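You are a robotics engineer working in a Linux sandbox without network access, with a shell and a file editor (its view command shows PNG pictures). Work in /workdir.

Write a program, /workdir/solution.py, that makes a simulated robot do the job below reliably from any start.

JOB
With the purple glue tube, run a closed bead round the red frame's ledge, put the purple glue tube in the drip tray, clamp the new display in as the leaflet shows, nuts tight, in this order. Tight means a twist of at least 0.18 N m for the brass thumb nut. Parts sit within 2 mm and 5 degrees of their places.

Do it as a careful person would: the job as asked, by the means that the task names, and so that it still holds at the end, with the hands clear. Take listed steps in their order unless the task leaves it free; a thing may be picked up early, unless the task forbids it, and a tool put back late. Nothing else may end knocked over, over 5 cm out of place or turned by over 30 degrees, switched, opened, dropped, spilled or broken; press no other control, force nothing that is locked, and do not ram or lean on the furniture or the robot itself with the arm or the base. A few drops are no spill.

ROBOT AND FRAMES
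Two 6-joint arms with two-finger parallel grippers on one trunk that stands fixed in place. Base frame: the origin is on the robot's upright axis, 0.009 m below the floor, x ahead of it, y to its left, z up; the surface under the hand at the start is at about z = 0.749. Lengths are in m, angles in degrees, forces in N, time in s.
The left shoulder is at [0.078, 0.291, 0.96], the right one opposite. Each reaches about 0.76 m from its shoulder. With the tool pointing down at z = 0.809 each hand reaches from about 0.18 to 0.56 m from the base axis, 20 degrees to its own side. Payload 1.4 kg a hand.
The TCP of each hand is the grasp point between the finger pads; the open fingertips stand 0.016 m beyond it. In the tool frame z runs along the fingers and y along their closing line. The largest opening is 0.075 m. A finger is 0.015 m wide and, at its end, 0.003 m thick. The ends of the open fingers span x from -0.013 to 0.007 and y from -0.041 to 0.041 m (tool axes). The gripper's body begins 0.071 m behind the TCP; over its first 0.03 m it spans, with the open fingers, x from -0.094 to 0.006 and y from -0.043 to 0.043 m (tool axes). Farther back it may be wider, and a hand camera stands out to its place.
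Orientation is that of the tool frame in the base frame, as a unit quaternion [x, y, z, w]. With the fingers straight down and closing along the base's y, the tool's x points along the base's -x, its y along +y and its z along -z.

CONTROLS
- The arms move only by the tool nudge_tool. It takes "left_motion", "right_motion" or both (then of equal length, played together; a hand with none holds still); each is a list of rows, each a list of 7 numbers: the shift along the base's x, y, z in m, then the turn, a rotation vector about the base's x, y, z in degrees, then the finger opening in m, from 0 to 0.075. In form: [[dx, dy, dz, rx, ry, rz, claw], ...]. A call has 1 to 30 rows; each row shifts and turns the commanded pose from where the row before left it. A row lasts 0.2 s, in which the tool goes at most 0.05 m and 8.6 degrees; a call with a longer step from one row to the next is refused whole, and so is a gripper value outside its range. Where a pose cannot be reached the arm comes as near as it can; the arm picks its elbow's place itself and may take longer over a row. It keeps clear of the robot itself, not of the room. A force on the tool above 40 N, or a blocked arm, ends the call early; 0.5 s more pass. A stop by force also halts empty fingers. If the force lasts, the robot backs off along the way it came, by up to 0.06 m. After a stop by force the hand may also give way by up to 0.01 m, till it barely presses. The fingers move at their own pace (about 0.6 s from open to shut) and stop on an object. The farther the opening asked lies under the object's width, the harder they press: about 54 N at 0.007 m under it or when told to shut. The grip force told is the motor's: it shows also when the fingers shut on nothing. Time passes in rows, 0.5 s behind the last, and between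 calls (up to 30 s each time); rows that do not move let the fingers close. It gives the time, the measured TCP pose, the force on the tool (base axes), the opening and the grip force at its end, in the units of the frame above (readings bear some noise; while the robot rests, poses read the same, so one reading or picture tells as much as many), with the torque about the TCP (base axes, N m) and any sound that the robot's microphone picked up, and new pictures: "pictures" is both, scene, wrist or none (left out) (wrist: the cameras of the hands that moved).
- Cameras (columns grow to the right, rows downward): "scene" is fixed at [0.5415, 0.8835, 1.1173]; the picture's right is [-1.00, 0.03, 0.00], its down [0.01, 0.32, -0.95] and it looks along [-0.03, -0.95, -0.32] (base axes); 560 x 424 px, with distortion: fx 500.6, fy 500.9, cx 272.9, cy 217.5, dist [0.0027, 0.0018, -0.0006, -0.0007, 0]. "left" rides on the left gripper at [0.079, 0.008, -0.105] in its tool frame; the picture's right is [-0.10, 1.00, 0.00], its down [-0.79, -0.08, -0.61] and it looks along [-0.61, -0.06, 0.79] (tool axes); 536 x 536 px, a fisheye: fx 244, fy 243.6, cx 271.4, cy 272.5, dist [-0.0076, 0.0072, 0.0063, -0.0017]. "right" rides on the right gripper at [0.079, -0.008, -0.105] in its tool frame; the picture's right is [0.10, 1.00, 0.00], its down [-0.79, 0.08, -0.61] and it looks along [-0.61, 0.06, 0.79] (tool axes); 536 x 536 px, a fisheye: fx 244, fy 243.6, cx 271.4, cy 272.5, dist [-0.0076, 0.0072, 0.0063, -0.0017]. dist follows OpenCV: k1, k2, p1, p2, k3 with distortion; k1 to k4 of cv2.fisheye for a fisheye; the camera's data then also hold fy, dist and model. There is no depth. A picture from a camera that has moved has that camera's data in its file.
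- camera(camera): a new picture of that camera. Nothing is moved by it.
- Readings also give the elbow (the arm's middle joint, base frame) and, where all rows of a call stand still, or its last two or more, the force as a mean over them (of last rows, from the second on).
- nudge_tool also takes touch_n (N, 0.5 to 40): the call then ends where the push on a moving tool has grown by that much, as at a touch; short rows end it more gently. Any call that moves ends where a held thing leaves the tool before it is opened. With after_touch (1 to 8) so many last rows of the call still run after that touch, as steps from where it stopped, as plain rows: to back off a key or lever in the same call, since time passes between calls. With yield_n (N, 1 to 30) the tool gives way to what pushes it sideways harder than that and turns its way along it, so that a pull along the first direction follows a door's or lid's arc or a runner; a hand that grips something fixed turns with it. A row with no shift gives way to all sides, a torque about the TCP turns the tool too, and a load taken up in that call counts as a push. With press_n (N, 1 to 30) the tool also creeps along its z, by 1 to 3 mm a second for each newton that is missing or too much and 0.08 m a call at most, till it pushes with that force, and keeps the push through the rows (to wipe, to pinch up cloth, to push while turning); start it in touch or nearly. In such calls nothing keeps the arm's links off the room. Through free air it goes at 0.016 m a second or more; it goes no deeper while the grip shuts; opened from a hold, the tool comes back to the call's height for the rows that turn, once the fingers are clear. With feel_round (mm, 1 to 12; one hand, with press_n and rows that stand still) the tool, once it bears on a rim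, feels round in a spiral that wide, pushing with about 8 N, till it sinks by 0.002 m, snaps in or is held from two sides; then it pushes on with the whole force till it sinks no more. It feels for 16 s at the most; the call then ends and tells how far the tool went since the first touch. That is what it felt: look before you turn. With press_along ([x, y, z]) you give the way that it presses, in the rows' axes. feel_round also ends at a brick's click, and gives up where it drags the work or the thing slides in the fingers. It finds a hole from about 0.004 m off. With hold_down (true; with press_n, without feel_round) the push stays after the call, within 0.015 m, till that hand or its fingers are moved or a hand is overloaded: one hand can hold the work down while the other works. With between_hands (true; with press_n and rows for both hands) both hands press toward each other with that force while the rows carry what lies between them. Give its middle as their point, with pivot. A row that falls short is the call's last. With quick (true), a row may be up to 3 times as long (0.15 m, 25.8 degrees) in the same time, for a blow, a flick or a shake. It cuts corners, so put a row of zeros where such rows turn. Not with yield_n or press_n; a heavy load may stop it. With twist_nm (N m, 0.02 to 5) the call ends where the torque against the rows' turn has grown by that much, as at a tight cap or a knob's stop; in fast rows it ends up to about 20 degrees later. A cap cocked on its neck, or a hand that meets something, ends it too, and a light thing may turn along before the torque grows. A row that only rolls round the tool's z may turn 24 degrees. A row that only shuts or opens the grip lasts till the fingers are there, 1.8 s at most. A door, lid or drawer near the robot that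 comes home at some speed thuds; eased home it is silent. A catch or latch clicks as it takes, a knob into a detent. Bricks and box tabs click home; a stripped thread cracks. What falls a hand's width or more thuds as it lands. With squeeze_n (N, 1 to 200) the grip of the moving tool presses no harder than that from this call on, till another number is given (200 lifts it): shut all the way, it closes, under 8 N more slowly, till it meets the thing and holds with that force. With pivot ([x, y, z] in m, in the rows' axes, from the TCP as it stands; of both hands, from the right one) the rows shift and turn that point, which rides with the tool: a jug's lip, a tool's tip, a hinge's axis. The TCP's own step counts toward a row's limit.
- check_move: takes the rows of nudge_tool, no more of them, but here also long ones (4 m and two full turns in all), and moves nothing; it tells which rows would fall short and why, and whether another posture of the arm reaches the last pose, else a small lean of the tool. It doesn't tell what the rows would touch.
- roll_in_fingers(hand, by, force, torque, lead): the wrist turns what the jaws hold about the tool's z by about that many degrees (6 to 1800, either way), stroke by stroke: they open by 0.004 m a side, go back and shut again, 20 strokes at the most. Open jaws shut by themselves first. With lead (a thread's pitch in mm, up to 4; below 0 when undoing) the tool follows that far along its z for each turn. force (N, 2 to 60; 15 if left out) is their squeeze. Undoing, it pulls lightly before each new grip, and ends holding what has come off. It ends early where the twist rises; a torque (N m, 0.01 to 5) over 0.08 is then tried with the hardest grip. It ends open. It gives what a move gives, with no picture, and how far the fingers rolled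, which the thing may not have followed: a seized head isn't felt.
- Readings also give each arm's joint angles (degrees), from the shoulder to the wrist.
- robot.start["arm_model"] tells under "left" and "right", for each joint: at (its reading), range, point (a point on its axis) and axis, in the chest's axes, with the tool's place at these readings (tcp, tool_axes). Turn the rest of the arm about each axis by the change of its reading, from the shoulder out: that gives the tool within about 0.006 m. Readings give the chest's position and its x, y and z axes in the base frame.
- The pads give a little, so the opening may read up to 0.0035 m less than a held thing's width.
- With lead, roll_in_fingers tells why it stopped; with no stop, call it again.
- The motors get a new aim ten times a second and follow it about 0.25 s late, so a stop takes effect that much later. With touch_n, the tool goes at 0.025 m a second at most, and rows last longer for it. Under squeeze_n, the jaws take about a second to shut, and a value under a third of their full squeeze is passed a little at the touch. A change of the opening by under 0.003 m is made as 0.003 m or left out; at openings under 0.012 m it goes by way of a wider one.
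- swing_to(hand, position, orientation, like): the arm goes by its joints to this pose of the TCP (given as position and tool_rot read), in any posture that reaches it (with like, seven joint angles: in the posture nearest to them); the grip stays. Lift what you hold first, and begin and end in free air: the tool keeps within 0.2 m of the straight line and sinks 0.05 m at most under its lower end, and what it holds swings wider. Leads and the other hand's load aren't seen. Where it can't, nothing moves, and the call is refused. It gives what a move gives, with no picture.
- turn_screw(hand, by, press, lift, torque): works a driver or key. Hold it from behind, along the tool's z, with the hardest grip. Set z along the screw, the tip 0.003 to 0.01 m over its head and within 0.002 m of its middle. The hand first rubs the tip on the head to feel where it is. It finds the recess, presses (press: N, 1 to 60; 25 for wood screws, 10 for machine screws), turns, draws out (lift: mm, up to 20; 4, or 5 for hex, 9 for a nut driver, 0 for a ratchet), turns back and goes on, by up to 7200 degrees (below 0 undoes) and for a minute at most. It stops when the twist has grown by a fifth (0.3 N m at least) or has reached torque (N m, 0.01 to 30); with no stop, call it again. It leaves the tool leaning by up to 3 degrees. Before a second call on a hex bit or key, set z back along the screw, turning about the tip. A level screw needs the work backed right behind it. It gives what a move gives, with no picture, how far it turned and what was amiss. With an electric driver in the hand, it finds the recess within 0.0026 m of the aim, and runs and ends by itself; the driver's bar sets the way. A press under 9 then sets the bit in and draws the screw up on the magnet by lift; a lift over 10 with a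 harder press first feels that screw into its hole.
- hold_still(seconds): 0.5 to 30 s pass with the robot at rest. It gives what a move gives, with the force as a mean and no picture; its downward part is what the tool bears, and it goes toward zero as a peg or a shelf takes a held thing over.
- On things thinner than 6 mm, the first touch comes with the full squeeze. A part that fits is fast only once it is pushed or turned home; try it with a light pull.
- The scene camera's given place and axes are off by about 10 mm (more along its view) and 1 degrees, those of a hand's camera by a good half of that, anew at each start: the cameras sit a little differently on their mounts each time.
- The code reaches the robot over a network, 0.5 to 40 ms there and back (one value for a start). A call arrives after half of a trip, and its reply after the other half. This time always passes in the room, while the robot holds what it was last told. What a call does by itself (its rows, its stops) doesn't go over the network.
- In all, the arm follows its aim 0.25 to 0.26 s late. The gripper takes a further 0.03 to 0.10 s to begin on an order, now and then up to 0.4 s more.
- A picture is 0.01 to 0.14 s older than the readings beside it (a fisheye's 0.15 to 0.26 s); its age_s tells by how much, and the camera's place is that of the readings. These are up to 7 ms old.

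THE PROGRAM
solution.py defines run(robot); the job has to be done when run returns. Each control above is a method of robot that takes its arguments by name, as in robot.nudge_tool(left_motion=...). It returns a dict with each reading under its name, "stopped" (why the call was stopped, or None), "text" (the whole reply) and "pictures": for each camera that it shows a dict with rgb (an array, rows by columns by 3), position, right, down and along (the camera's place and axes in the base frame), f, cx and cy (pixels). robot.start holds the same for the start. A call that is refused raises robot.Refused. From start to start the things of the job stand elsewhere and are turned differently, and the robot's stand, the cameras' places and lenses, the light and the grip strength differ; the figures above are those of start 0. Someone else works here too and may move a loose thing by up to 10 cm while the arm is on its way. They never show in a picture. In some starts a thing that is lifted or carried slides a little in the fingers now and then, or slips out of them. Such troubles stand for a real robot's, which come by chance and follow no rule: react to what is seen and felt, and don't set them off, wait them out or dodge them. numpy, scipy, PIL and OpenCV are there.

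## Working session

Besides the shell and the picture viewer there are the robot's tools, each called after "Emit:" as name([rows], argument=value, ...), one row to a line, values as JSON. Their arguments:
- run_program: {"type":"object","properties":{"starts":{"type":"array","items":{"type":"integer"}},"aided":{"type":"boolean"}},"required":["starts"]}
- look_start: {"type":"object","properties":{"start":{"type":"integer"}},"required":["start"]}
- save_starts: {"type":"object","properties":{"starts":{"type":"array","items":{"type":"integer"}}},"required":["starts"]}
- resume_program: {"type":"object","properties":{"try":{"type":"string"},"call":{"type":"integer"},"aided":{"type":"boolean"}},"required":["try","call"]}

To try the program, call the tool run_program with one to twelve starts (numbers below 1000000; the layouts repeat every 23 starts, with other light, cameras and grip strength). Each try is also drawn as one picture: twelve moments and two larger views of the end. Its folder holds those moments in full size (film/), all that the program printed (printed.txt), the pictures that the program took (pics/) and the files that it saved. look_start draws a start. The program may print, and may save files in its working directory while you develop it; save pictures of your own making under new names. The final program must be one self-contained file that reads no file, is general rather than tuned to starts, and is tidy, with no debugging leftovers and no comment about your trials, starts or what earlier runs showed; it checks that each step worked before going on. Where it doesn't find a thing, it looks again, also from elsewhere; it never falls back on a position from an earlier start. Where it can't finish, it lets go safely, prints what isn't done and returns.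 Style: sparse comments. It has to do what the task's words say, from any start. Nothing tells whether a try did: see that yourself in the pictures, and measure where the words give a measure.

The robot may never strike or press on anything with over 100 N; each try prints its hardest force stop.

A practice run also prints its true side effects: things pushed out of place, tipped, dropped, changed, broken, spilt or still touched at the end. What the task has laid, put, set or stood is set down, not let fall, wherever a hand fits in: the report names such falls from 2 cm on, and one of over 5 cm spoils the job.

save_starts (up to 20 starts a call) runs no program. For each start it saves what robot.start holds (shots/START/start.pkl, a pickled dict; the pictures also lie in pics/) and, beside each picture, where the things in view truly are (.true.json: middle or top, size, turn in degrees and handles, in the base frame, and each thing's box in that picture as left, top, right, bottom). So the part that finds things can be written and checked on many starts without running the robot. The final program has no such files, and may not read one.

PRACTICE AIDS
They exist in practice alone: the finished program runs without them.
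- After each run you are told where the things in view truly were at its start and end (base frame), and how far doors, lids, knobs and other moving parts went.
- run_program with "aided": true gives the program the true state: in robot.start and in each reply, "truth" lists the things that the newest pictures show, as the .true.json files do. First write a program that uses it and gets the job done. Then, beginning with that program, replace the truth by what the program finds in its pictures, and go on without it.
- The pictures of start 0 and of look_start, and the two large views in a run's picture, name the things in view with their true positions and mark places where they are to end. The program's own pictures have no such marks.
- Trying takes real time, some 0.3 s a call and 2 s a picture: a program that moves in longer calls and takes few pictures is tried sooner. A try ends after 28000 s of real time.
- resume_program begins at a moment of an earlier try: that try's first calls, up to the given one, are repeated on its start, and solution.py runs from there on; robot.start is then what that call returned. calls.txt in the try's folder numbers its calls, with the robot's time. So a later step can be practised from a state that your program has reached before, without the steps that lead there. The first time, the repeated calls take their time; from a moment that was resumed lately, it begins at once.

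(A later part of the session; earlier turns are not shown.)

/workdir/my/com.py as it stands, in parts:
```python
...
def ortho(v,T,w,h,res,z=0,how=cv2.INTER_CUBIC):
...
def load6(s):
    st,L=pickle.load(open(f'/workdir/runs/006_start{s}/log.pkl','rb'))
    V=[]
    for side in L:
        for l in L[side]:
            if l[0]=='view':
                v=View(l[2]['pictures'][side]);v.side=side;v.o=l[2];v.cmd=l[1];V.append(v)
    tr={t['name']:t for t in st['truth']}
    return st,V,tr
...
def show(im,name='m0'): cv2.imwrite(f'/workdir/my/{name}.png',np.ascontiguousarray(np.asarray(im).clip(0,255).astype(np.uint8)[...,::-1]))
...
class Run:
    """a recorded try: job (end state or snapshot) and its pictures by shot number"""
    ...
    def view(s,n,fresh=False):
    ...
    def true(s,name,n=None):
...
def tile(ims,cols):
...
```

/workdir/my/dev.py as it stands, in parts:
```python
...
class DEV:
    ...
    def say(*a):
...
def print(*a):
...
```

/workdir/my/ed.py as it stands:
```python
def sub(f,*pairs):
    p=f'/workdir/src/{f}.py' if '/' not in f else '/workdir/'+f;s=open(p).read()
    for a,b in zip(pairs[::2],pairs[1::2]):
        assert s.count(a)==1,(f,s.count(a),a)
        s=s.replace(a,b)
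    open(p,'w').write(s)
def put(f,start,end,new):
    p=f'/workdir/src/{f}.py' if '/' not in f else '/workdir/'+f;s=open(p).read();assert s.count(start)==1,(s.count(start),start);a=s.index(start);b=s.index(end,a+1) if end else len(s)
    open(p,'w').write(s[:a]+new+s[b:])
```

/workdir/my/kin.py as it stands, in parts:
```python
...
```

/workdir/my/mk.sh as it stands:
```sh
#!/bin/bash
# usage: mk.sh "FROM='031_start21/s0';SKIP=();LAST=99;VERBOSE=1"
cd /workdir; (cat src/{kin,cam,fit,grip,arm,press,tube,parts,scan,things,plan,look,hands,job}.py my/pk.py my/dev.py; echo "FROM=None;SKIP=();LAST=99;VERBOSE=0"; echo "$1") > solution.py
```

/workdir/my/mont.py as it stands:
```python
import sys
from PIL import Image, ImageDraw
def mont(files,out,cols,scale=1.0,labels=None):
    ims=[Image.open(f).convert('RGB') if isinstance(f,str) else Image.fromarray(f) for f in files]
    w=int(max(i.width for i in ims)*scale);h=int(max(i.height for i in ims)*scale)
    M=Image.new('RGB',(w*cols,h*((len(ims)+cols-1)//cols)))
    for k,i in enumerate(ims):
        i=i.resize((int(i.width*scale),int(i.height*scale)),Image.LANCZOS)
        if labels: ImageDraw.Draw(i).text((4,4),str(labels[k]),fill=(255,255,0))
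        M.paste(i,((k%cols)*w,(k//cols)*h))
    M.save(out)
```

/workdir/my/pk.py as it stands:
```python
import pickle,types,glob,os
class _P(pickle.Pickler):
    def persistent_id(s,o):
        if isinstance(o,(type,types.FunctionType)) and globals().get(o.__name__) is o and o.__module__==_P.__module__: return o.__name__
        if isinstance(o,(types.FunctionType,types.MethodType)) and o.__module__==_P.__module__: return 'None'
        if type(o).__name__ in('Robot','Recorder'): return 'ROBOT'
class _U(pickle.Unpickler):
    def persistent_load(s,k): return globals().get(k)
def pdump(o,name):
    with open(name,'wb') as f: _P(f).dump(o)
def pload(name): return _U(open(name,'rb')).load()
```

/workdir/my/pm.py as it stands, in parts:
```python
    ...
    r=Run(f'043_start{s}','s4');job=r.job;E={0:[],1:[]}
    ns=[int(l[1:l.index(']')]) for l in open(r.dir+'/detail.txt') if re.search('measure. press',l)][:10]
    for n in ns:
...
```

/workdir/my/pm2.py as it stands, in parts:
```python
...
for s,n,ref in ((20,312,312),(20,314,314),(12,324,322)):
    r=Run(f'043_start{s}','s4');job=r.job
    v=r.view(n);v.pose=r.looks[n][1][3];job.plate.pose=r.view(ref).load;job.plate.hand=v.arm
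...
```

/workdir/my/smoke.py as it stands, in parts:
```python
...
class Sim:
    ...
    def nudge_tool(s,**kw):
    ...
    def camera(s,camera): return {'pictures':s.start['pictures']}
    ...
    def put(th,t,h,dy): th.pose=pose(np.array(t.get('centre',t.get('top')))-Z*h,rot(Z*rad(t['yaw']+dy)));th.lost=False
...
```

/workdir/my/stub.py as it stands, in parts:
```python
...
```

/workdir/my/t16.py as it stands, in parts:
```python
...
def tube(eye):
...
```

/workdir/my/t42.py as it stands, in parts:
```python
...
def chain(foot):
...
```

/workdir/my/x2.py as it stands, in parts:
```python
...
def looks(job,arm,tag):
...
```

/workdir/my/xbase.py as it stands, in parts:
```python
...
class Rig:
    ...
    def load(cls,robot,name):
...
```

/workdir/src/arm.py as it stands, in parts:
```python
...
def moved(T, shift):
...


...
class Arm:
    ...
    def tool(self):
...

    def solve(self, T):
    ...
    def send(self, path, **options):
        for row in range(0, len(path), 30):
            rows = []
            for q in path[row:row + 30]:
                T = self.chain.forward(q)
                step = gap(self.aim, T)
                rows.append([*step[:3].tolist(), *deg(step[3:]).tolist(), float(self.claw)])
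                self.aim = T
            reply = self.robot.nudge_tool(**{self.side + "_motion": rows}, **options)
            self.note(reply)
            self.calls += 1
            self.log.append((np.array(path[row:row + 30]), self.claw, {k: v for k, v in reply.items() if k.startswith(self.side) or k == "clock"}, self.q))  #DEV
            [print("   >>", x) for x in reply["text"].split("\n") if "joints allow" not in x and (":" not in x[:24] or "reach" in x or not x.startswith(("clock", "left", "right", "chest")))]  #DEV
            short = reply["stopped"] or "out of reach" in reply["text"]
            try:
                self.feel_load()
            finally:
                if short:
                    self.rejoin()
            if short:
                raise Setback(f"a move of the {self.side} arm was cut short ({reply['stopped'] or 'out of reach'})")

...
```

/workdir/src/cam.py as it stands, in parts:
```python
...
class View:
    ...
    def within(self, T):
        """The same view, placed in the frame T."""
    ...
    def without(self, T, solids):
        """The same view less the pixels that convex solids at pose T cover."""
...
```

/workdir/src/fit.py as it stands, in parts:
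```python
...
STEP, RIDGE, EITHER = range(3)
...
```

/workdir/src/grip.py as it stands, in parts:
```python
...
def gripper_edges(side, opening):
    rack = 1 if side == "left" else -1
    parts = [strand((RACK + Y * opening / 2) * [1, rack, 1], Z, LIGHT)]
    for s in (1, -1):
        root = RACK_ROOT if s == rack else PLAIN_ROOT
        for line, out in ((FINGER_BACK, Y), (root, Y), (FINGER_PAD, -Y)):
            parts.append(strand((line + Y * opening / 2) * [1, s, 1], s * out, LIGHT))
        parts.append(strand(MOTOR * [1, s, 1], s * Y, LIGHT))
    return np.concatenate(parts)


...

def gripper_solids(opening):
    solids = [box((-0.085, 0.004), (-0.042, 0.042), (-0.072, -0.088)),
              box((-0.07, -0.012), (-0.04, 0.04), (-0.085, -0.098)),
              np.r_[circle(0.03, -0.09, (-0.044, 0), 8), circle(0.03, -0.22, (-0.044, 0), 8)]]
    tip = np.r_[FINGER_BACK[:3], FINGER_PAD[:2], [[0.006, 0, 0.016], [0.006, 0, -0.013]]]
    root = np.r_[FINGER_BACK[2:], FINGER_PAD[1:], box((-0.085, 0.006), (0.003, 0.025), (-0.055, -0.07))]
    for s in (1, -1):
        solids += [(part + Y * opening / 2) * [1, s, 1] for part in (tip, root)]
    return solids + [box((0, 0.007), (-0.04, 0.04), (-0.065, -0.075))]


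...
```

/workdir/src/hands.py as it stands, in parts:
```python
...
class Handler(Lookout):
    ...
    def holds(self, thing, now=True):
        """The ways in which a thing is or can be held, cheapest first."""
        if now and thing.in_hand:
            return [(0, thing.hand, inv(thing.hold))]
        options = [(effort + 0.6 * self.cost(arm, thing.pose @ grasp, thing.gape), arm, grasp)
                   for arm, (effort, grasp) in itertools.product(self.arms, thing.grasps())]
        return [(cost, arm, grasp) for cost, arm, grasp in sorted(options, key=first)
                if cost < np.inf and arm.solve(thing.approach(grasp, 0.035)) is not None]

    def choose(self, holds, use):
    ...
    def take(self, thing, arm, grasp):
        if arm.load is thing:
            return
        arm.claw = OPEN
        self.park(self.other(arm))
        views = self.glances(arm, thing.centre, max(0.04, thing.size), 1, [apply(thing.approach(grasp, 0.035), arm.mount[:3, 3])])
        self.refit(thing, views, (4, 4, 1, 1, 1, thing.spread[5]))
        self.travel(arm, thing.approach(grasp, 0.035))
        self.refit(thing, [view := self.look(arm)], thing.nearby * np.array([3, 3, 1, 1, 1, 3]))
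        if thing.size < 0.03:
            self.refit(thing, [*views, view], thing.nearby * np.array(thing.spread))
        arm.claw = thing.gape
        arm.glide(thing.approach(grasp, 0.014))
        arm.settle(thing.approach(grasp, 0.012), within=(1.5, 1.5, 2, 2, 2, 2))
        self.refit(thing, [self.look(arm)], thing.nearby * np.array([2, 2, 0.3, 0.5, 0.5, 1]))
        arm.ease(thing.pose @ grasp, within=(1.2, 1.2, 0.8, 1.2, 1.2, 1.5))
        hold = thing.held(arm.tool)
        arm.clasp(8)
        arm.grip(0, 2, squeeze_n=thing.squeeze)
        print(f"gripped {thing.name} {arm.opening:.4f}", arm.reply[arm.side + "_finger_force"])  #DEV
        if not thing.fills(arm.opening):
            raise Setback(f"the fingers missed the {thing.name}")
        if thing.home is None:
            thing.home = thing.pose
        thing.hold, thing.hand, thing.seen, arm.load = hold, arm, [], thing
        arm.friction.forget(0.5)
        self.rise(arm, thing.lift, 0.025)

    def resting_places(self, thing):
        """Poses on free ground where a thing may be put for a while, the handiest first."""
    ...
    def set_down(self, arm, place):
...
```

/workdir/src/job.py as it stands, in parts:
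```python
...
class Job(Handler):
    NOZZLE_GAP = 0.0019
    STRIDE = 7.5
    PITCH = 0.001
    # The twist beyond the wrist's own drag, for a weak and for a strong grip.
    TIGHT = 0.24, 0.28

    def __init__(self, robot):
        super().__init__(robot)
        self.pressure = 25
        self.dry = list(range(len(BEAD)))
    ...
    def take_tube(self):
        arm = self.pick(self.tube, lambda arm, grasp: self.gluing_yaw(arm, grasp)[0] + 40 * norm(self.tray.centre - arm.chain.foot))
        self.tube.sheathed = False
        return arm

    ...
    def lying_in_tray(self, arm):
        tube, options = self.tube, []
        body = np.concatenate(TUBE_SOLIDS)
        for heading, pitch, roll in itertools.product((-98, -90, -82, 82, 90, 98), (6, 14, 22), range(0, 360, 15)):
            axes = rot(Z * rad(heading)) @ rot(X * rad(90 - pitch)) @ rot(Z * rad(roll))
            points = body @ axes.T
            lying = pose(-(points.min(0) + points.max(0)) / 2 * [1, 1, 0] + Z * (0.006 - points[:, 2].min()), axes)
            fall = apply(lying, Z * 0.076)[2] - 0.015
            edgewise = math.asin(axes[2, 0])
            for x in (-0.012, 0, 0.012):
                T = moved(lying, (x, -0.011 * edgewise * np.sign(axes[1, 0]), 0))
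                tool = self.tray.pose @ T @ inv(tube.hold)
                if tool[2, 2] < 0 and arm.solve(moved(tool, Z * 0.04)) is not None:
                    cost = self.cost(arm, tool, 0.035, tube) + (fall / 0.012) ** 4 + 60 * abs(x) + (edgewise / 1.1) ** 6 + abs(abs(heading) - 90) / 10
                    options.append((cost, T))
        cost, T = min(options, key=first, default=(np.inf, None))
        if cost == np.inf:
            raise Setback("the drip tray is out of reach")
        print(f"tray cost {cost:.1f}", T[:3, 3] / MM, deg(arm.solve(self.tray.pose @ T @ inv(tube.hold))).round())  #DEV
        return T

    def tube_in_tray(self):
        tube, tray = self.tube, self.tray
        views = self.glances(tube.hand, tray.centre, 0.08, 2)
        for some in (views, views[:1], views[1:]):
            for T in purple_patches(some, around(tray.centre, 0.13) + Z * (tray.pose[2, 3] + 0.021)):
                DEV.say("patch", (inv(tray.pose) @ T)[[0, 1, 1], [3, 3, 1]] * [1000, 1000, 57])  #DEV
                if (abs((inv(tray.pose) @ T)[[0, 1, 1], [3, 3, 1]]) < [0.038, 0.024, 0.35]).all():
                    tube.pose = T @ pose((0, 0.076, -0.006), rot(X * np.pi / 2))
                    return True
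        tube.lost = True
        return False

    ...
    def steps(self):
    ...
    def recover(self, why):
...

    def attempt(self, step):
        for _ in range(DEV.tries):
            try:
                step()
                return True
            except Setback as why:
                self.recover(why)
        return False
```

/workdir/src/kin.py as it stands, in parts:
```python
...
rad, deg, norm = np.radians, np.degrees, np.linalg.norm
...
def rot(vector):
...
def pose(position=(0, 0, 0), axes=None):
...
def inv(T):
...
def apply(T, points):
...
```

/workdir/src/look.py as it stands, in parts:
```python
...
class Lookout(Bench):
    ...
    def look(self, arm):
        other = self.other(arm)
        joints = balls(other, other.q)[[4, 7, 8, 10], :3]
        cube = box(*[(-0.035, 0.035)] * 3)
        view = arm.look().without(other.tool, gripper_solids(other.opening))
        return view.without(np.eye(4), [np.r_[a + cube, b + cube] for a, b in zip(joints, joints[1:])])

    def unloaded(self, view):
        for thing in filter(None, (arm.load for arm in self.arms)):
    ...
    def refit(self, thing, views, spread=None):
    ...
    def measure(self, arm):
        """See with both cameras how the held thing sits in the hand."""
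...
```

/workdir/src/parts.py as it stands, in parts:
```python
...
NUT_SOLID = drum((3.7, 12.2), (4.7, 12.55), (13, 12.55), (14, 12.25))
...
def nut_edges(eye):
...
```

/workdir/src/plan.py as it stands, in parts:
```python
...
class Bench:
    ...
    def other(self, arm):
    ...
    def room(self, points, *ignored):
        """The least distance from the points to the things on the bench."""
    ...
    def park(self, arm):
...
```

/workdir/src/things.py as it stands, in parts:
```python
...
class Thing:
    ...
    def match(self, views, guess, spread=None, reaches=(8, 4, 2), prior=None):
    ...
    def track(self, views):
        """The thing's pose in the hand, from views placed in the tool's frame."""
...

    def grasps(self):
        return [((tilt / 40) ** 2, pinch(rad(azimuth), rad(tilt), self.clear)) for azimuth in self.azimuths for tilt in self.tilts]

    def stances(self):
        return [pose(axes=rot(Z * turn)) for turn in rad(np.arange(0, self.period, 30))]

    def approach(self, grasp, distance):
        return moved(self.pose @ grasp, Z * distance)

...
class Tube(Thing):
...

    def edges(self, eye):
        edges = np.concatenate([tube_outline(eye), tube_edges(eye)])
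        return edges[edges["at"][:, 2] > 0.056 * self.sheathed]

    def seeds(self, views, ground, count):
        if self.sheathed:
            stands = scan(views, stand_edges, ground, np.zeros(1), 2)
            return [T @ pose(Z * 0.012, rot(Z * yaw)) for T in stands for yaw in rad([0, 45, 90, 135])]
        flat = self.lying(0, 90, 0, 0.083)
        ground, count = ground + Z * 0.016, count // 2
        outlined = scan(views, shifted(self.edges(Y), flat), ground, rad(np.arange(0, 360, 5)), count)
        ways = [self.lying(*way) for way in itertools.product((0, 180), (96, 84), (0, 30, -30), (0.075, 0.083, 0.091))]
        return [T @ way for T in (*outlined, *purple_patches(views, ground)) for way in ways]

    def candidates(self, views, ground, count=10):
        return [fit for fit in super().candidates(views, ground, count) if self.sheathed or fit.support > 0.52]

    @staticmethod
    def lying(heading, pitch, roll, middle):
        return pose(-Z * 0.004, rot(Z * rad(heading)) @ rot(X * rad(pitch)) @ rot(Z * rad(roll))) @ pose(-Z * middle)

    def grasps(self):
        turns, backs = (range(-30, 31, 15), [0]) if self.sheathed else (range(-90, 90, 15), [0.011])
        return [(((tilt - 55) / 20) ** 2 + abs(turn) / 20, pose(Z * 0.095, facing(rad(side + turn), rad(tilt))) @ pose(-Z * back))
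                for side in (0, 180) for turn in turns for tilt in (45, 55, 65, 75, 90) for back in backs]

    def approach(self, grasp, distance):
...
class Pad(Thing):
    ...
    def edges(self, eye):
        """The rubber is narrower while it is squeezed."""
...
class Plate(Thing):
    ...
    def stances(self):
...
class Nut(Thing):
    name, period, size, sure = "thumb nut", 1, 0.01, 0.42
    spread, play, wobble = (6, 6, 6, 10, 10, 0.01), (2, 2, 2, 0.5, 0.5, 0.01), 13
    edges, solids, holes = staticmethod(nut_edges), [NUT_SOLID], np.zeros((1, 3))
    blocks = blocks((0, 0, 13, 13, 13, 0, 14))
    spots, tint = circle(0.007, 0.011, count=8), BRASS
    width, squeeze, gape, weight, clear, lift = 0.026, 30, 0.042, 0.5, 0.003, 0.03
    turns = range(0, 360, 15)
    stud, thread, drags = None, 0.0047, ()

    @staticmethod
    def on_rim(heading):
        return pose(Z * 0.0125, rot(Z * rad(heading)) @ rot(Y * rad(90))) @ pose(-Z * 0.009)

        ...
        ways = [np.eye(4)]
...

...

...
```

View /workdir/my/m0.png

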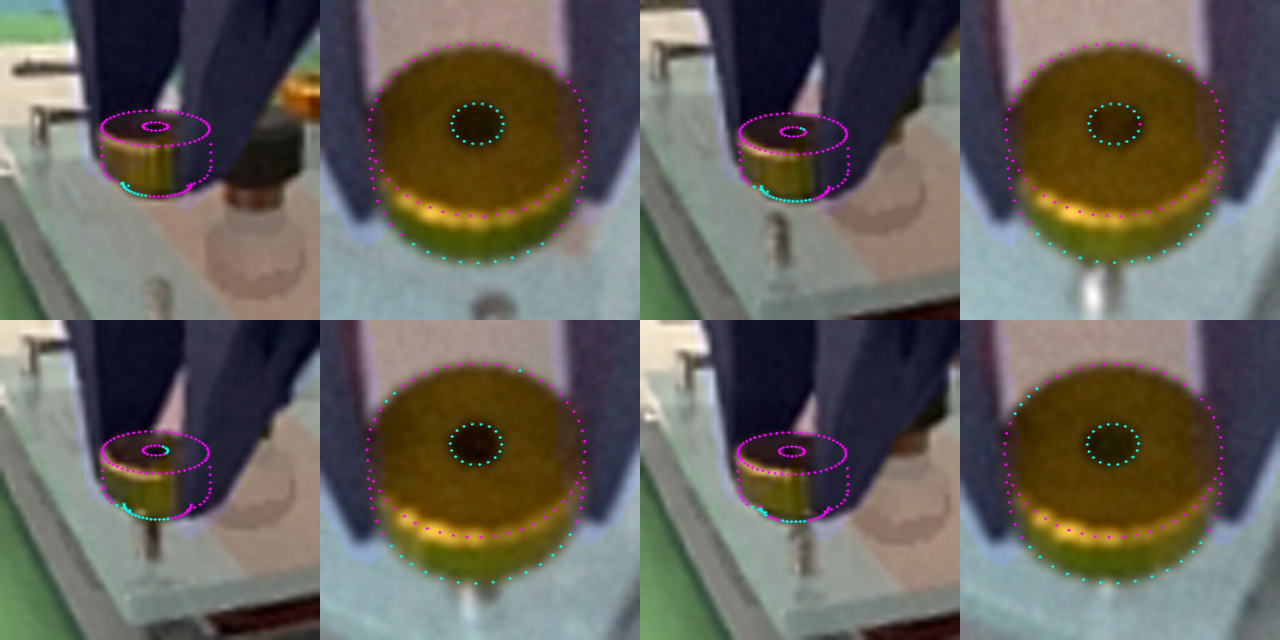

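```bash
cd /workdir && cat > my/t3.py <<'E'
import sys,re,glob; sys.path.insert(0,'my')
from com import *
def both(eye):
    e=nut_edges(eye);f=e.copy();f['kind']=EITHER
    return np.concatenate([e,f])
def either(eye):
    f=nut_edges(eye);f['kind']=EITHER
    return f
V=[(0,nut_edges),(1,nut_edges),(1,both),(1,either)];ALL=[[] for _ in V];SUP=[[] for _ in V]
for d in sorted(glob.glob('/workdir/runs/'+sys.argv[1])):
    L=open(d+'/detail.txt').read().split('\n')
    if not any('gripped thumb' in l for l in L): continue
    r=Run(os.path.basename(d));E=[[] for _ in V];nuts=None
    for l in L:
        if 'gripped thumb' in l: nuts=None
        m=re.match(r'\[(\d+)\] measure. thumb.*? d \[(.*?)\]',l)
        if not m: continue
        n=int(m[1]);own=r.view(n);tr=r.true('nut',n)
        if not tr: continue
        c=min((t[0] for t in tr),key=lambda c:norm(c-own.load[:3,3]))
        if nuts is None:
            nuts=[Nut() for _ in V]
            for x,(_,e) in zip(nuts,V): x.edges=e;x.hold=inv(r.looks[n][1][3]@inv(own.arm.mount))@own.load
        for k,(far,_) in enumerate(V):
            w=r.view(n-1);S=gripper_solids(own.opening)
            if far: del S[3 if apply(inv(own.tool),w.pose[:3,3])[1]<0 else 5]
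            w=w.without(own.tool,S);f=nuts[k].track([v.within(own.tool) for v in (w,own)]);nuts[k].hold=f.pose
            E[k].append((apply(own.tool@f.pose,Z*.007)-c)*1000);SUP[k].append(f.support)
    print(d[14:].replace('_start',':'),*(''.join('%d'%min(9,round(x)) for x in norm(e,axis=1)) for e in E),flush=True)
    for a,e in zip(ALL,E): a+=list(norm(e,axis=1))
for a,s in zip(ALL,SUP): print(np.percentile(a,[50,80,95,99]),np.percentile(s,[1,10,50]))
E
(timeout 560 python my/t3.py '043_start*' > /tmp/a.txt &  timeout 560 python my/t3.py '042_start*' > /tmp/b.txt; wait); cat /tmp/a.txt /tmp/b.txt
```

```text
043:1 2222211111122122222 1111111111111112212 1122211111111112212 1222211111111112211
043:12 101111212222223233331111110 111111212221222233321111110 101101212222223233331111111 101111212222233233231111110
043:15 12124222113333232222 11122222113333232222 11122222113323232222 12224222113323232222
043:19 1111211111111111010 1111211111111111011 1111211111111111010 0011221111111111010
043:20 2101145111111223222221111 2222221111211223122221111 1111101111100101122221111 1111101111100001122221111
043:3 22221111111111111121122 22121111111111111121122 21111101111111111111122 11111101111111111111122
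043:6 11010022121110112221 11111022121110112221 11011122121110112221 10111122221111112111
042:0 2222122111112211211212137232333222332276222222 2222122110112211211212137232333222332332222222 1212122110111211111111111121212112221110212221 1212111100111222111122210132101113211110211211
042:12 1111101110111011110101 1111101110111011110101 1111001110110010110101 1111011110110010111111
042:13 111221001111111111111 111111001111111111111 111111011111111111111 111121011111111111111
042:14 11101111211112111111 11101111211111111110 11101111221111111110 11101111221111111111
042:17 111111010122212111211 111111121222212111211 111111121222222111211 111111121222222111211
```

```bash
cd /workdir && python - <<'E'
import sys; sys.path.insert(0,'my')
from ed import *
sub('grip',"def gripper_solids(opening):","def gripper_solids(opening, tips=(1, -1)):",
"""    for s in (1, -1):
        solids += [(part + Y * opening / 2) * [1, s, 1] for part in (tip, root)]
""","""    solids += [(part + Y * opening / 2) * [1, s, 1] for part, sides in ((tip, tips), (root, (1, -1))) for s in sides]
""")
sub('look',"""        view = arm.look().without(other.tool, gripper_solids(other.opening))
""","""        view = arm.look()
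        nearer = np.sign(view.within(other.tool).pose[1, 3])
        view = view.without(other.tool, gripper_solids(other.opening, [nearer] if other.load in self.nuts else (1, -1)))
""")
sub('things',"    edges, solids, holes = staticmethod(nut_edges), [NUT_SOLID], np.zeros((1, 3))","    solids, holes = [NUT_SOLID], np.zeros((1, 3))",
"""    @staticmethod
    def on_rim(heading):""","""    def edges(self, eye):
        \"\"\"In the hand's shade, contrast tells more than colour.\"\"\"
        brassy = nut_edges(eye)
        plain = brassy.copy()
        plain["kind"] = EITHER
        return np.concatenate([brassy, plain]) if self.in_hand else brassy

    @staticmethod
    def on_rim(heading):""")
sub('hands',"""        return [(cost, arm, grasp) for cost, arm, grasp in sorted(options, key=first)
                if cost < np.inf and arm.solve(thing.approach(grasp, 0.035)) is not None]
""","""        return sorted(((cost + 5 * self.screened(thing, thing.approach(grasp, 0.012) @ arm.mount), arm, grasp)
                       for cost, arm, grasp in options if cost < np.inf and arm.solve(thing.approach(grasp, 0.035)) is not None), key=first)

    def screened(self, thing, camera):
        return thing in self.nuts and self.room(np.linspace(camera[:3, 3], thing.centre + Z * 0.007, 20), thing) < 0.007

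    def sight(self, thing, arm, spread, earlier=()):
        view = self.look(arm)
        if not self.screened(thing, view.pose):
            self.refit(thing, [view], thing.nearby * np.array(spread))
            if earlier and thing.size < 0.03:
                self.refit(thing, [*earlier, view], thing.nearby * np.array(thing.spread))
""",
"""        self.refit(thing, views, (4, 4, 1, 1, 1, thing.spread[5]))
""","""        self.refit(thing, views, (4, 4, 1, *[1 + thing.wobble / 3] * 2, thing.spread[5]))
""",
"""        self.refit(thing, [view := self.look(arm)], thing.nearby * np.array([3, 3, 1, 1, 1, 3]))
        if thing.size < 0.03:
            self.refit(thing, [*views, view], thing.nearby * np.array(thing.spread))
""","""        self.sight(thing, arm, (3, 3, 1, 1, 1, 3), views)
""","        self.refit(thing, [self.look(arm)], thing.nearby * np.array([2, 2, 0.3, 0.5, 0.5, 1]))\n","        self.sight(thing, arm, (2, 2, 0.3, 0.5, 0.5, 1))\n")
E
grep -h "patch" runs/043_start*/detail.txt | cut -c1-40 | paste - - - -; cat > my/t1.py <<'E'
import sys,re; sys.path.insert(0,'my')
from com import *
ims=[]
for s in (10,1,3,6,7,8,9,12):
    r=Run(f'043_start{s}','s1');n=[int(l[1:l.index(']')]) for l in open(r.dir+'/detail.txt') if '] patch' in l][0]
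    v=r.view(n);t=r.true('drip tray',n)[0];T=pose(t[0],rot(Z*rad(t[1]['yaw']+90)));u=r.true('purple',n)[0]
    print(s,apply(inv(T),u[0])*1000,{k:x for k,x in u[1].items() if k in('yaw','size')},t[1]['yaw'])
    ims.append(ortho(v,inv(v.pose)@T,.26,.13,.0007,.008)*1.4)
show(tile(ims,4))
E
python my/t1.py
```

```text
[222] patch [13.3 23.9  5.1]	[248] patch [-16.1   9.7  27.6]	[248] patch [-20.9  15.1  22.5]	[248] patch [-8.3  0.6 23.7]
[250] patch [-18.3  12.5  23.7]	[250] patch [-8.8  7.4 23.7]	[250] patch [-23.7  12.   23.7]	[259] patch [-32.8  24.6  21.1]
[259] patch [-35.7  20.6  42. ]	[259] patch [-38.4  13.3  14.1]	[277] patch [-40.3  14.8  15.4]	[277] patch [-36.7  18.5  43.8]
[283] patch [-44.2  17.8  21.4]	[283] patch [-34.2   2.1   9.3]	[256] patch [-14.8   5.8  -3.8]	[316] patch [11.9 15.7  2.7]
[234] patch [14.1 22.4 -7.1]	[278] patch [13.6 21.9  2.5]	[244] patch [-12.7  10.5  -2.2]	[354] patch [-15.4   2.9   6.8]
[302] patch [-10.3  21.3  -4.8]	[236] patch [10.9 19.3 -0.2]	[236] patch [-20.3  13.8  22.8]	[236] patch [-23.   12.5  10.7]
10 [ 0.98 -4.01  8.  ] {'size': [0.046, 0.028, 0.153], 'yaw': -19.0} -93.0
1 [-5.41  3.43  6.  ] {'size': [0.046, 0.028, 0.153], 'yaw': -21.0} -95.0
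3 [-2.54 -4.31  6.  ] {'size': [0.046, 0.028, 0.153], 'yaw': -1.0} -96.0
6 [-0.35 -4.99  6.  ] {'size': [0.046, 0.028, 0.153], 'yaw': 15.0} -88.0
7 [-19.03 -16.22   8.  ] {'size': [0.046, 0.028, 0.153], 'yaw': 180.0} -93.0
8 [-8.79 14.51  7.  ] {'size': [0.046, 0.028, 0.153], 'yaw': 1.0} -83.0
9 [ -3.74 -17.64   6.  ] {'size': [0.046, 0.028, 0.153], 'yaw': -9.0} -96.0
12 [-0.15  3.    6.  ] {'size': [0.046, 0.028, 0.153], 'yaw': 5.0} 87.0
```

View /workdir/my/m0.png

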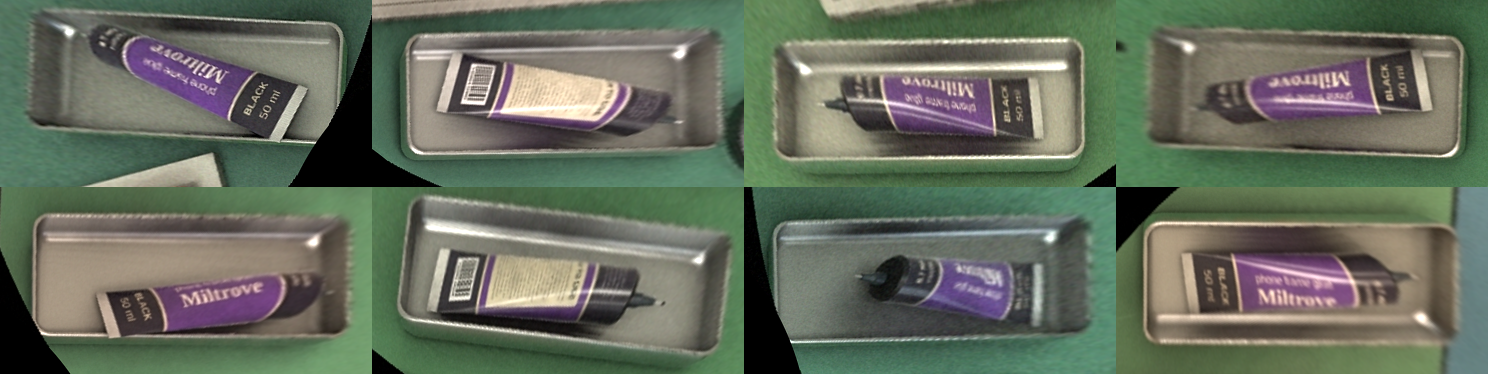

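```bash
cd /workdir && python - <<'E'
import sys; sys.path.insert(0,'my')
from ed import *
sub('job',"tray.pose[2, 3] + 0.021","tray.pose[2, 3] + 0.027","[0.038, 0.024, 0.35]","[0.045, 0.028, 0.52]","pose((0, 0.076, -0.006)","pose((0, 0.076, -0.012)")
E
sed -n 60,113p src/kin.py; cat my/smoke.py; cat my/pk.py
```

```text
# -------------------------------------------------------------- kinematics

class Chain:
    """Closed-form kinematics of one arm: yaw, three pitches, wrist yaw, roll."""

    SHOULDER, UPPER, FORE, FORE_UP, WRIST, HAND, CRANK = 0.02, 0.264, 0.245, 0.06, 0.074, 0.1662, 0.044
    TOOL = np.array([[0.0, 0, 1], [0, 1, 0], [-1, 0, 0]])
    LOW = rad([-140, -80, -72, -86, -86, -116])
    HIGH = rad([140, 112, 80, 86, 86, 116])

    def __init__(self, side, start):
        self.side = side
        self.sign = np.array([-1, 1, 1, 1, 1, -1] if side == "left" else [1, 1, 1, 1, -1, 1])
        points = start["arm_model"][side]["point"]
        self.foot = np.array([*points[0][:2], points[1][2]]) + start["chest position"]

    def joints(self, reply):
        told = np.delete(reply[self.side + "_joint angles"], 2) - [0, 0, 90, 0, 90, 0]
        return rad(told) * self.sign

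    def links(self, q):
        R = rot(Z * q[0])
        shoulder = self.foot + R[:, 0] * self.SHOULDER
        R = R @ rot(Y * q[1])
        elbow = shoulder + R[:, 2] * self.UPPER
        R = R @ rot(Y * q[2])
        crook = elbow + R[:, 2] * self.FORE_UP
        wrist = crook + R[:, 0] * self.FORE
        R = R @ rot(Y * q[3])
        knuckle = wrist + R[:, 0] * self.WRIST
        motor = knuckle + R[:, 2] * 0.06
        R = R @ rot(Z * q[4]) @ rot(X * q[5])
        return [shoulder, elbow, crook, wrist, motor, knuckle], pose(knuckle + R @ [self.HAND, 0, -self.CRANK], R @ self.TOOL)

    def forward(self, q):
        return self.links(q)[1]

    def inverse(self, T):
        w = T[:3, 3] - self.HAND * T[:3, 2] - self.CRANK * T[:3, 0] - self.foot
        yaw = math.atan2(w[1], w[0])
        M = rot(-Z * yaw) @ T[:3, :3] @ self.TOOL.T
        pitch = math.atan2(-M[2, 0], M[0, 0])
        r = math.hypot(w[0], w[1]) - self.SHOULDER - self.WRIST * math.cos(pitch)
        h = w[2] + self.WRIST * math.sin(pitch)
        fore = math.hypot(self.FORE, self.FORE_UP)
        c = (r * r + h * h - self.UPPER ** 2 - fore ** 2) / (2 * self.UPPER * fore)
        if abs(c) > 1:
            return None
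        bend = math.acos(c)
        lift = math.atan2(r, h) - math.atan2(fore * math.sin(bend), self.UPPER + fore * c)
        elbow = bend - math.atan2(self.FORE, self.FORE_UP)
        return np.array([yaw, lift, elbow, pitch - lift - elbow,
                         math.asin(np.clip(M[1, 0], -1, 1)), math.atan2(-M[1, 2], M[1, 1])])
# whole job on a stand-in robot with stubbed vision: catches crashes and planning gaps
exec(open('/workdir/my/com.py').read())
import os,json,glob;os.makedirs(f'/tmp/smoke{sys.argv[1]}',exist_ok=True);os.chdir(f'/tmp/smoke{sys.argv[1]}')
VERBOSE=0;exec(open('/workdir/my/dev.py').read());DEV.tries=1
RealFit=Fit;seenfit=set()
class Fit:
    def __init__(s,views,edges,guess,spread,reaches=(6,3,2),prior=None):
        key=(sys._getframe(1).f_lineno,sys._getframe(2).f_lineno,sys._getframe(3).f_lineno)
        if key not in seenfit: seenfit.add(key);RealFit(views,edges,guess,spread,reaches[:1],prior)
        s.pose=guess if prior is None else prior;s.count=300;s.support=.95;s.cover=np.eye(6)*1e-8;s.matches=[]
Thing.coloured=lambda *a:True
class Sim:
    class Refused(Exception): pass
    def __init__(s,st):
        s.start=st;s.ch={k:Chain(k,st) for k in('left','right')};s.q={k:c.joints(st) for k,c in s.ch.items()};s.c=dict(s.q);s.aim={k:toolpose(st,k) for k in s.q};s.op={k:.075 for k in s.q};s.t=0;s.sq=200
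    def reply(s):
        r={'clock':s.t,'stopped':None,'text':'clock: 0'}
        for k,q in s.q.items():
            T=s.ch[k].forward(q);r.update({k+'_position':T[:3,3].tolist(),k+'_tool_rot':Rotation.from_matrix(T[:3,:3]).as_quat().tolist(),k+'_joint angles':np.insert(deg(q*s.ch[k].sign)+[0,0,90,0,90,0],2,0).tolist(),k+'_opening':s.op[k],k+'_finger_force':s.sq*.87,k+'_moment':[0,0,.6*(s.sq>=40 and s.op[k]<.03 and s.turned)],k+'_contact_force':[0,0,0]})
        return r
    turned=False
    def nudge_tool(s,**kw):
        s.sq=kw.get('squeeze_n',s.sq)
        for k in s.q:
            rows=kw.get(k+'_motion')
            if not rows: continue
            assert len(rows)<=30;json.dumps(kw)
            for r in rows+[[0]*6+rows[-1][6:]]*3:
                assert norm(r[:3])<=.05 and norm(r[3:6])<=8.6 and 0<=r[6]<=.075,r
                A=s.aim[k];s.aim[k]=pose(A[:3,3]+r[:3],rot(rad(r[3:6]))@A[:3,:3]);c=s.ch[k].inverse(s.aim[k]);s.c[k]=s.c[k]+.7*(c-s.c[k])
                m=s.c[k]-Friction.USUAL[0];s.q[k]=np.clip(s.q[k],m-Friction.USUAL[1]+(JOINTS==0)*Arm.PLAY,m+Friction.USUAL[1]-(JOINTS==0)*Arm.PLAY)
            s.t+=.2*len(rows)+.5;a=s.job.arms[k=='right'];th=min((t for t in s.job.things if hasattr(t,'width')),key=lambda t:t.distance(a.tool[None,:3,3])+.005*(t in s.job.fitted[:3]))
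            s.op[k]=max(rows[-1][6],((a.load or th).width-.001)*(rows[-1][6]<.01));s.turned=abs(sum(r[5] for r in rows))>4 or s.turned and rows[-1][6]<.01
        return s.reply()
    def swing_to(s,hand,position,orientation,like): s.aim[hand]=pose(position,Rotation.from_quat(orientation).as_matrix());return s.reply()
    def hold_still(s,seconds): s.t+=seconds;return s.reply()
    def camera(s,camera): return {'pictures':s.start['pictures']}
def world(s):
    st=pickle.load(open(f'/workdir/shots/{s}/start.pkl','rb'));rb=Sim(st);T=[]
    for f in sorted(glob.glob(f'/workdir/shots/{s}/pics/*.true.json')):
        d=json.load(open(f));T+=d if isinstance(d,list) else d['things']
    job=rb.job=Job(rb);tr={t['name']:t for t in T}
    def put(th,t,h,dy): th.pose=pose(np.array(t.get('centre',t.get('top')))-Z*h,rot(Z*rad(t['yaw']+dy)));th.lost=False
    put(job.press,tr['red frame'],.004,180);put(job.tube,tr['purple glue tube'],.0765,0);put(job.stand,tr['purple glue tube'],.0885,0);put(job.tray,tr['drip'],.004,0)
    put(job.display,tr['new display'],.0015,180);put(job.pad,tr['rubber press pad'],.004,90);put(job.plate,tr['clear press plate'],.0172,90)
    N={tuple(t['centre']):t for t in T if 'nut' in t['name']}
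    for n,t in zip(job.nuts,N.values()): put(n,t,.007,0)
    job.table=job.press.pose[2,3]+TABLE_Z
    for a in job.arms: job.park(a)
    job.floor=job.table+.006;g=job.ground=Ground.__new__(Ground);g.bare=Ground.GRID[...,0]>job.press.pose[0,3]-.17;g.dull=g.bare&False
    def spot(thing,*a,**k): thing.lost=False;return True
    job.spot=spot
    for a in job.arms: a.calibrate=lambda m:None
    if 'stub' in globals(): stub(job)
    return job
if os.path.exists('/workdir/my/stub.py'): exec(open('/workdir/my/stub.py').read())
def recorded(name):
    R=Run(name,'s0');job=R.job;k=int(name.split('start')[1]);st=pickle.load(open(f'/workdir/shots/{k if k<32 else k%23}/start.pkl','rb'));rb=Sim(st);rb.job=job
    if getattr(job,'ground',None) is None: job.ground=Ground([R.view(n,True) for n in range(1,19)],job.table)
    for a in job.arms:
        a.calls=0;a.robot=rb;a.lens=View(st['pictures'][a.side]);a.lens.pose=a.mount;rb.q[a.side]=rb.c[a.side]=a.q;rb.aim[a.side]=a.aim;a.calibrate=lambda m:None
    for t in job.things: t.hand=None;t.seen=[]
    job.true=None;stub(job);return job
for s in sys.argv[1:]:
    t0=time.time();job=world(int(s)) if s.isdigit() else recorded(s);out=[];DEV.say('#### layout',s)
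    for k,(name,step) in enumerate(job.steps()):
        if k==0: continue
        if k>int(os.environ.get('LAST',99)): break
        try:
            step()
            out.append(f'{job.arms[0].robot.t:.0f}')
        except Setback as e: out.append(f'FAIL {k} {e}');break
    _print(s,' '.join(out),'cpu',round(time.time()-t0),flush=True)
import pickle,types,glob,os
class _P(pickle.Pickler):
    def persistent_id(s,o):
        if isinstance(o,(type,types.FunctionType)) and globals().get(o.__name__) is o and o.__module__==_P.__module__: return o.__name__
        if isinstance(o,(types.FunctionType,types.MethodType)) and o.__module__==_P.__module__: return 'None'
        if type(o).__name__ in('Robot','Recorder'): return 'ROBOT'
class _U(pickle.Unpickler):
    def persistent_load(s,k): return globals().get(k)
def pdump(o,name):
    with open(name,'wb') as f: _P(f).dump(o)
def pload(name): return _U(open(name,'rb')).load()
```

```bash
cd /workdir && python - <<'E'
import sys; sys.path.insert(0,'my')
from ed import *
sub('arm','''            reply = self.robot.nudge_tool(**{self.side + "_motion": rows}, **options)
''','''            try:
                reply = self.robot.nudge_tool(**{self.side + "_motion": rows}, **options)
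            except self.robot.Refused as why:
                reply = dict(self.reply, stopped=str(why))
''')
sub('job',"""        self.tube.sheathed = False
        return arm""","""        if self.tube.sheathed:
            self.stand.pose = pose([*self.tube.home[:2, 3], self.table])
            self.tube.sheathed = self.stand.lost = False
        return arm""","    NOZZLE_GAP = 0.0019\n","    TRIES = 8\n    NOZZLE_GAP = 0.0019\n")
sub('things',"""    def grasps(self):
        turns, backs =""","""    def stances(self):
        return [moved(self.lying(heading, 80, roll, 0.076), Z * 0.028) for heading in range(0, 360, 30) for roll in range(0, 360, 45)]

    def grasps(self):
        turns, backs =""")
put('job','    def attempt(self, step):',None,'''    def attempt(self, step):
        for _ in range(self.TRIES):
            try:
                step()
                return True
            except (Setback, ValueError, IndexError, cv2.error) as why:
                isinstance(why, Setback) or DEV.say(__import__("traceback").format_exc())  #DEV
                self.recover(why)
        return False

    def put_back(self, arm):
        thing = arm.load
        if thing:
            home = [] if thing is self.tube else [thing.home]
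            for place in itertools.chain(home, self.resting_places(thing)):
                if self.cost(arm, place @ inv(thing.hold), thing.gape, thing) < np.inf:
                    return self.set_down(arm, place)

    def withdraw(self):
        """Set down what a hand still holds and take both hands clear."""
        if self.tube.in_hand:
            self.attempt(self.lay_tube)
        for action in (self.put_back, self.park):
            for arm in self.arms:
                self.attempt(functools.partial(action, arm))


def run(robot):
    job = Job(robot)
    undone = [name for name, _ in itertools.dropwhile(lambda step: job.attempt(step[1]), job.steps())]
    job.withdraw()
    print("Not done: " + "; ".join(undone) + "." if undone else "The job is done.")
''')
sub('my/dev.py',"""        else:
            for a in job.arms: job.park(a)
""","""        if LAST==99: job.withdraw()
""")
E
sed -i 's/;DEV.tries=1//' my/smoke.py; python my/smoke.py 21 043_start15 2>&1 | tail -8; my/mk.sh ""
```

```text
21 135 171 259 312 389 452 616 682 837 894 1050 1117 1272 1340 cpu 25
043_start15 148 177 260 314 394 451 631 693 850 905 1067 1136 1292 1364 cpu 22
```

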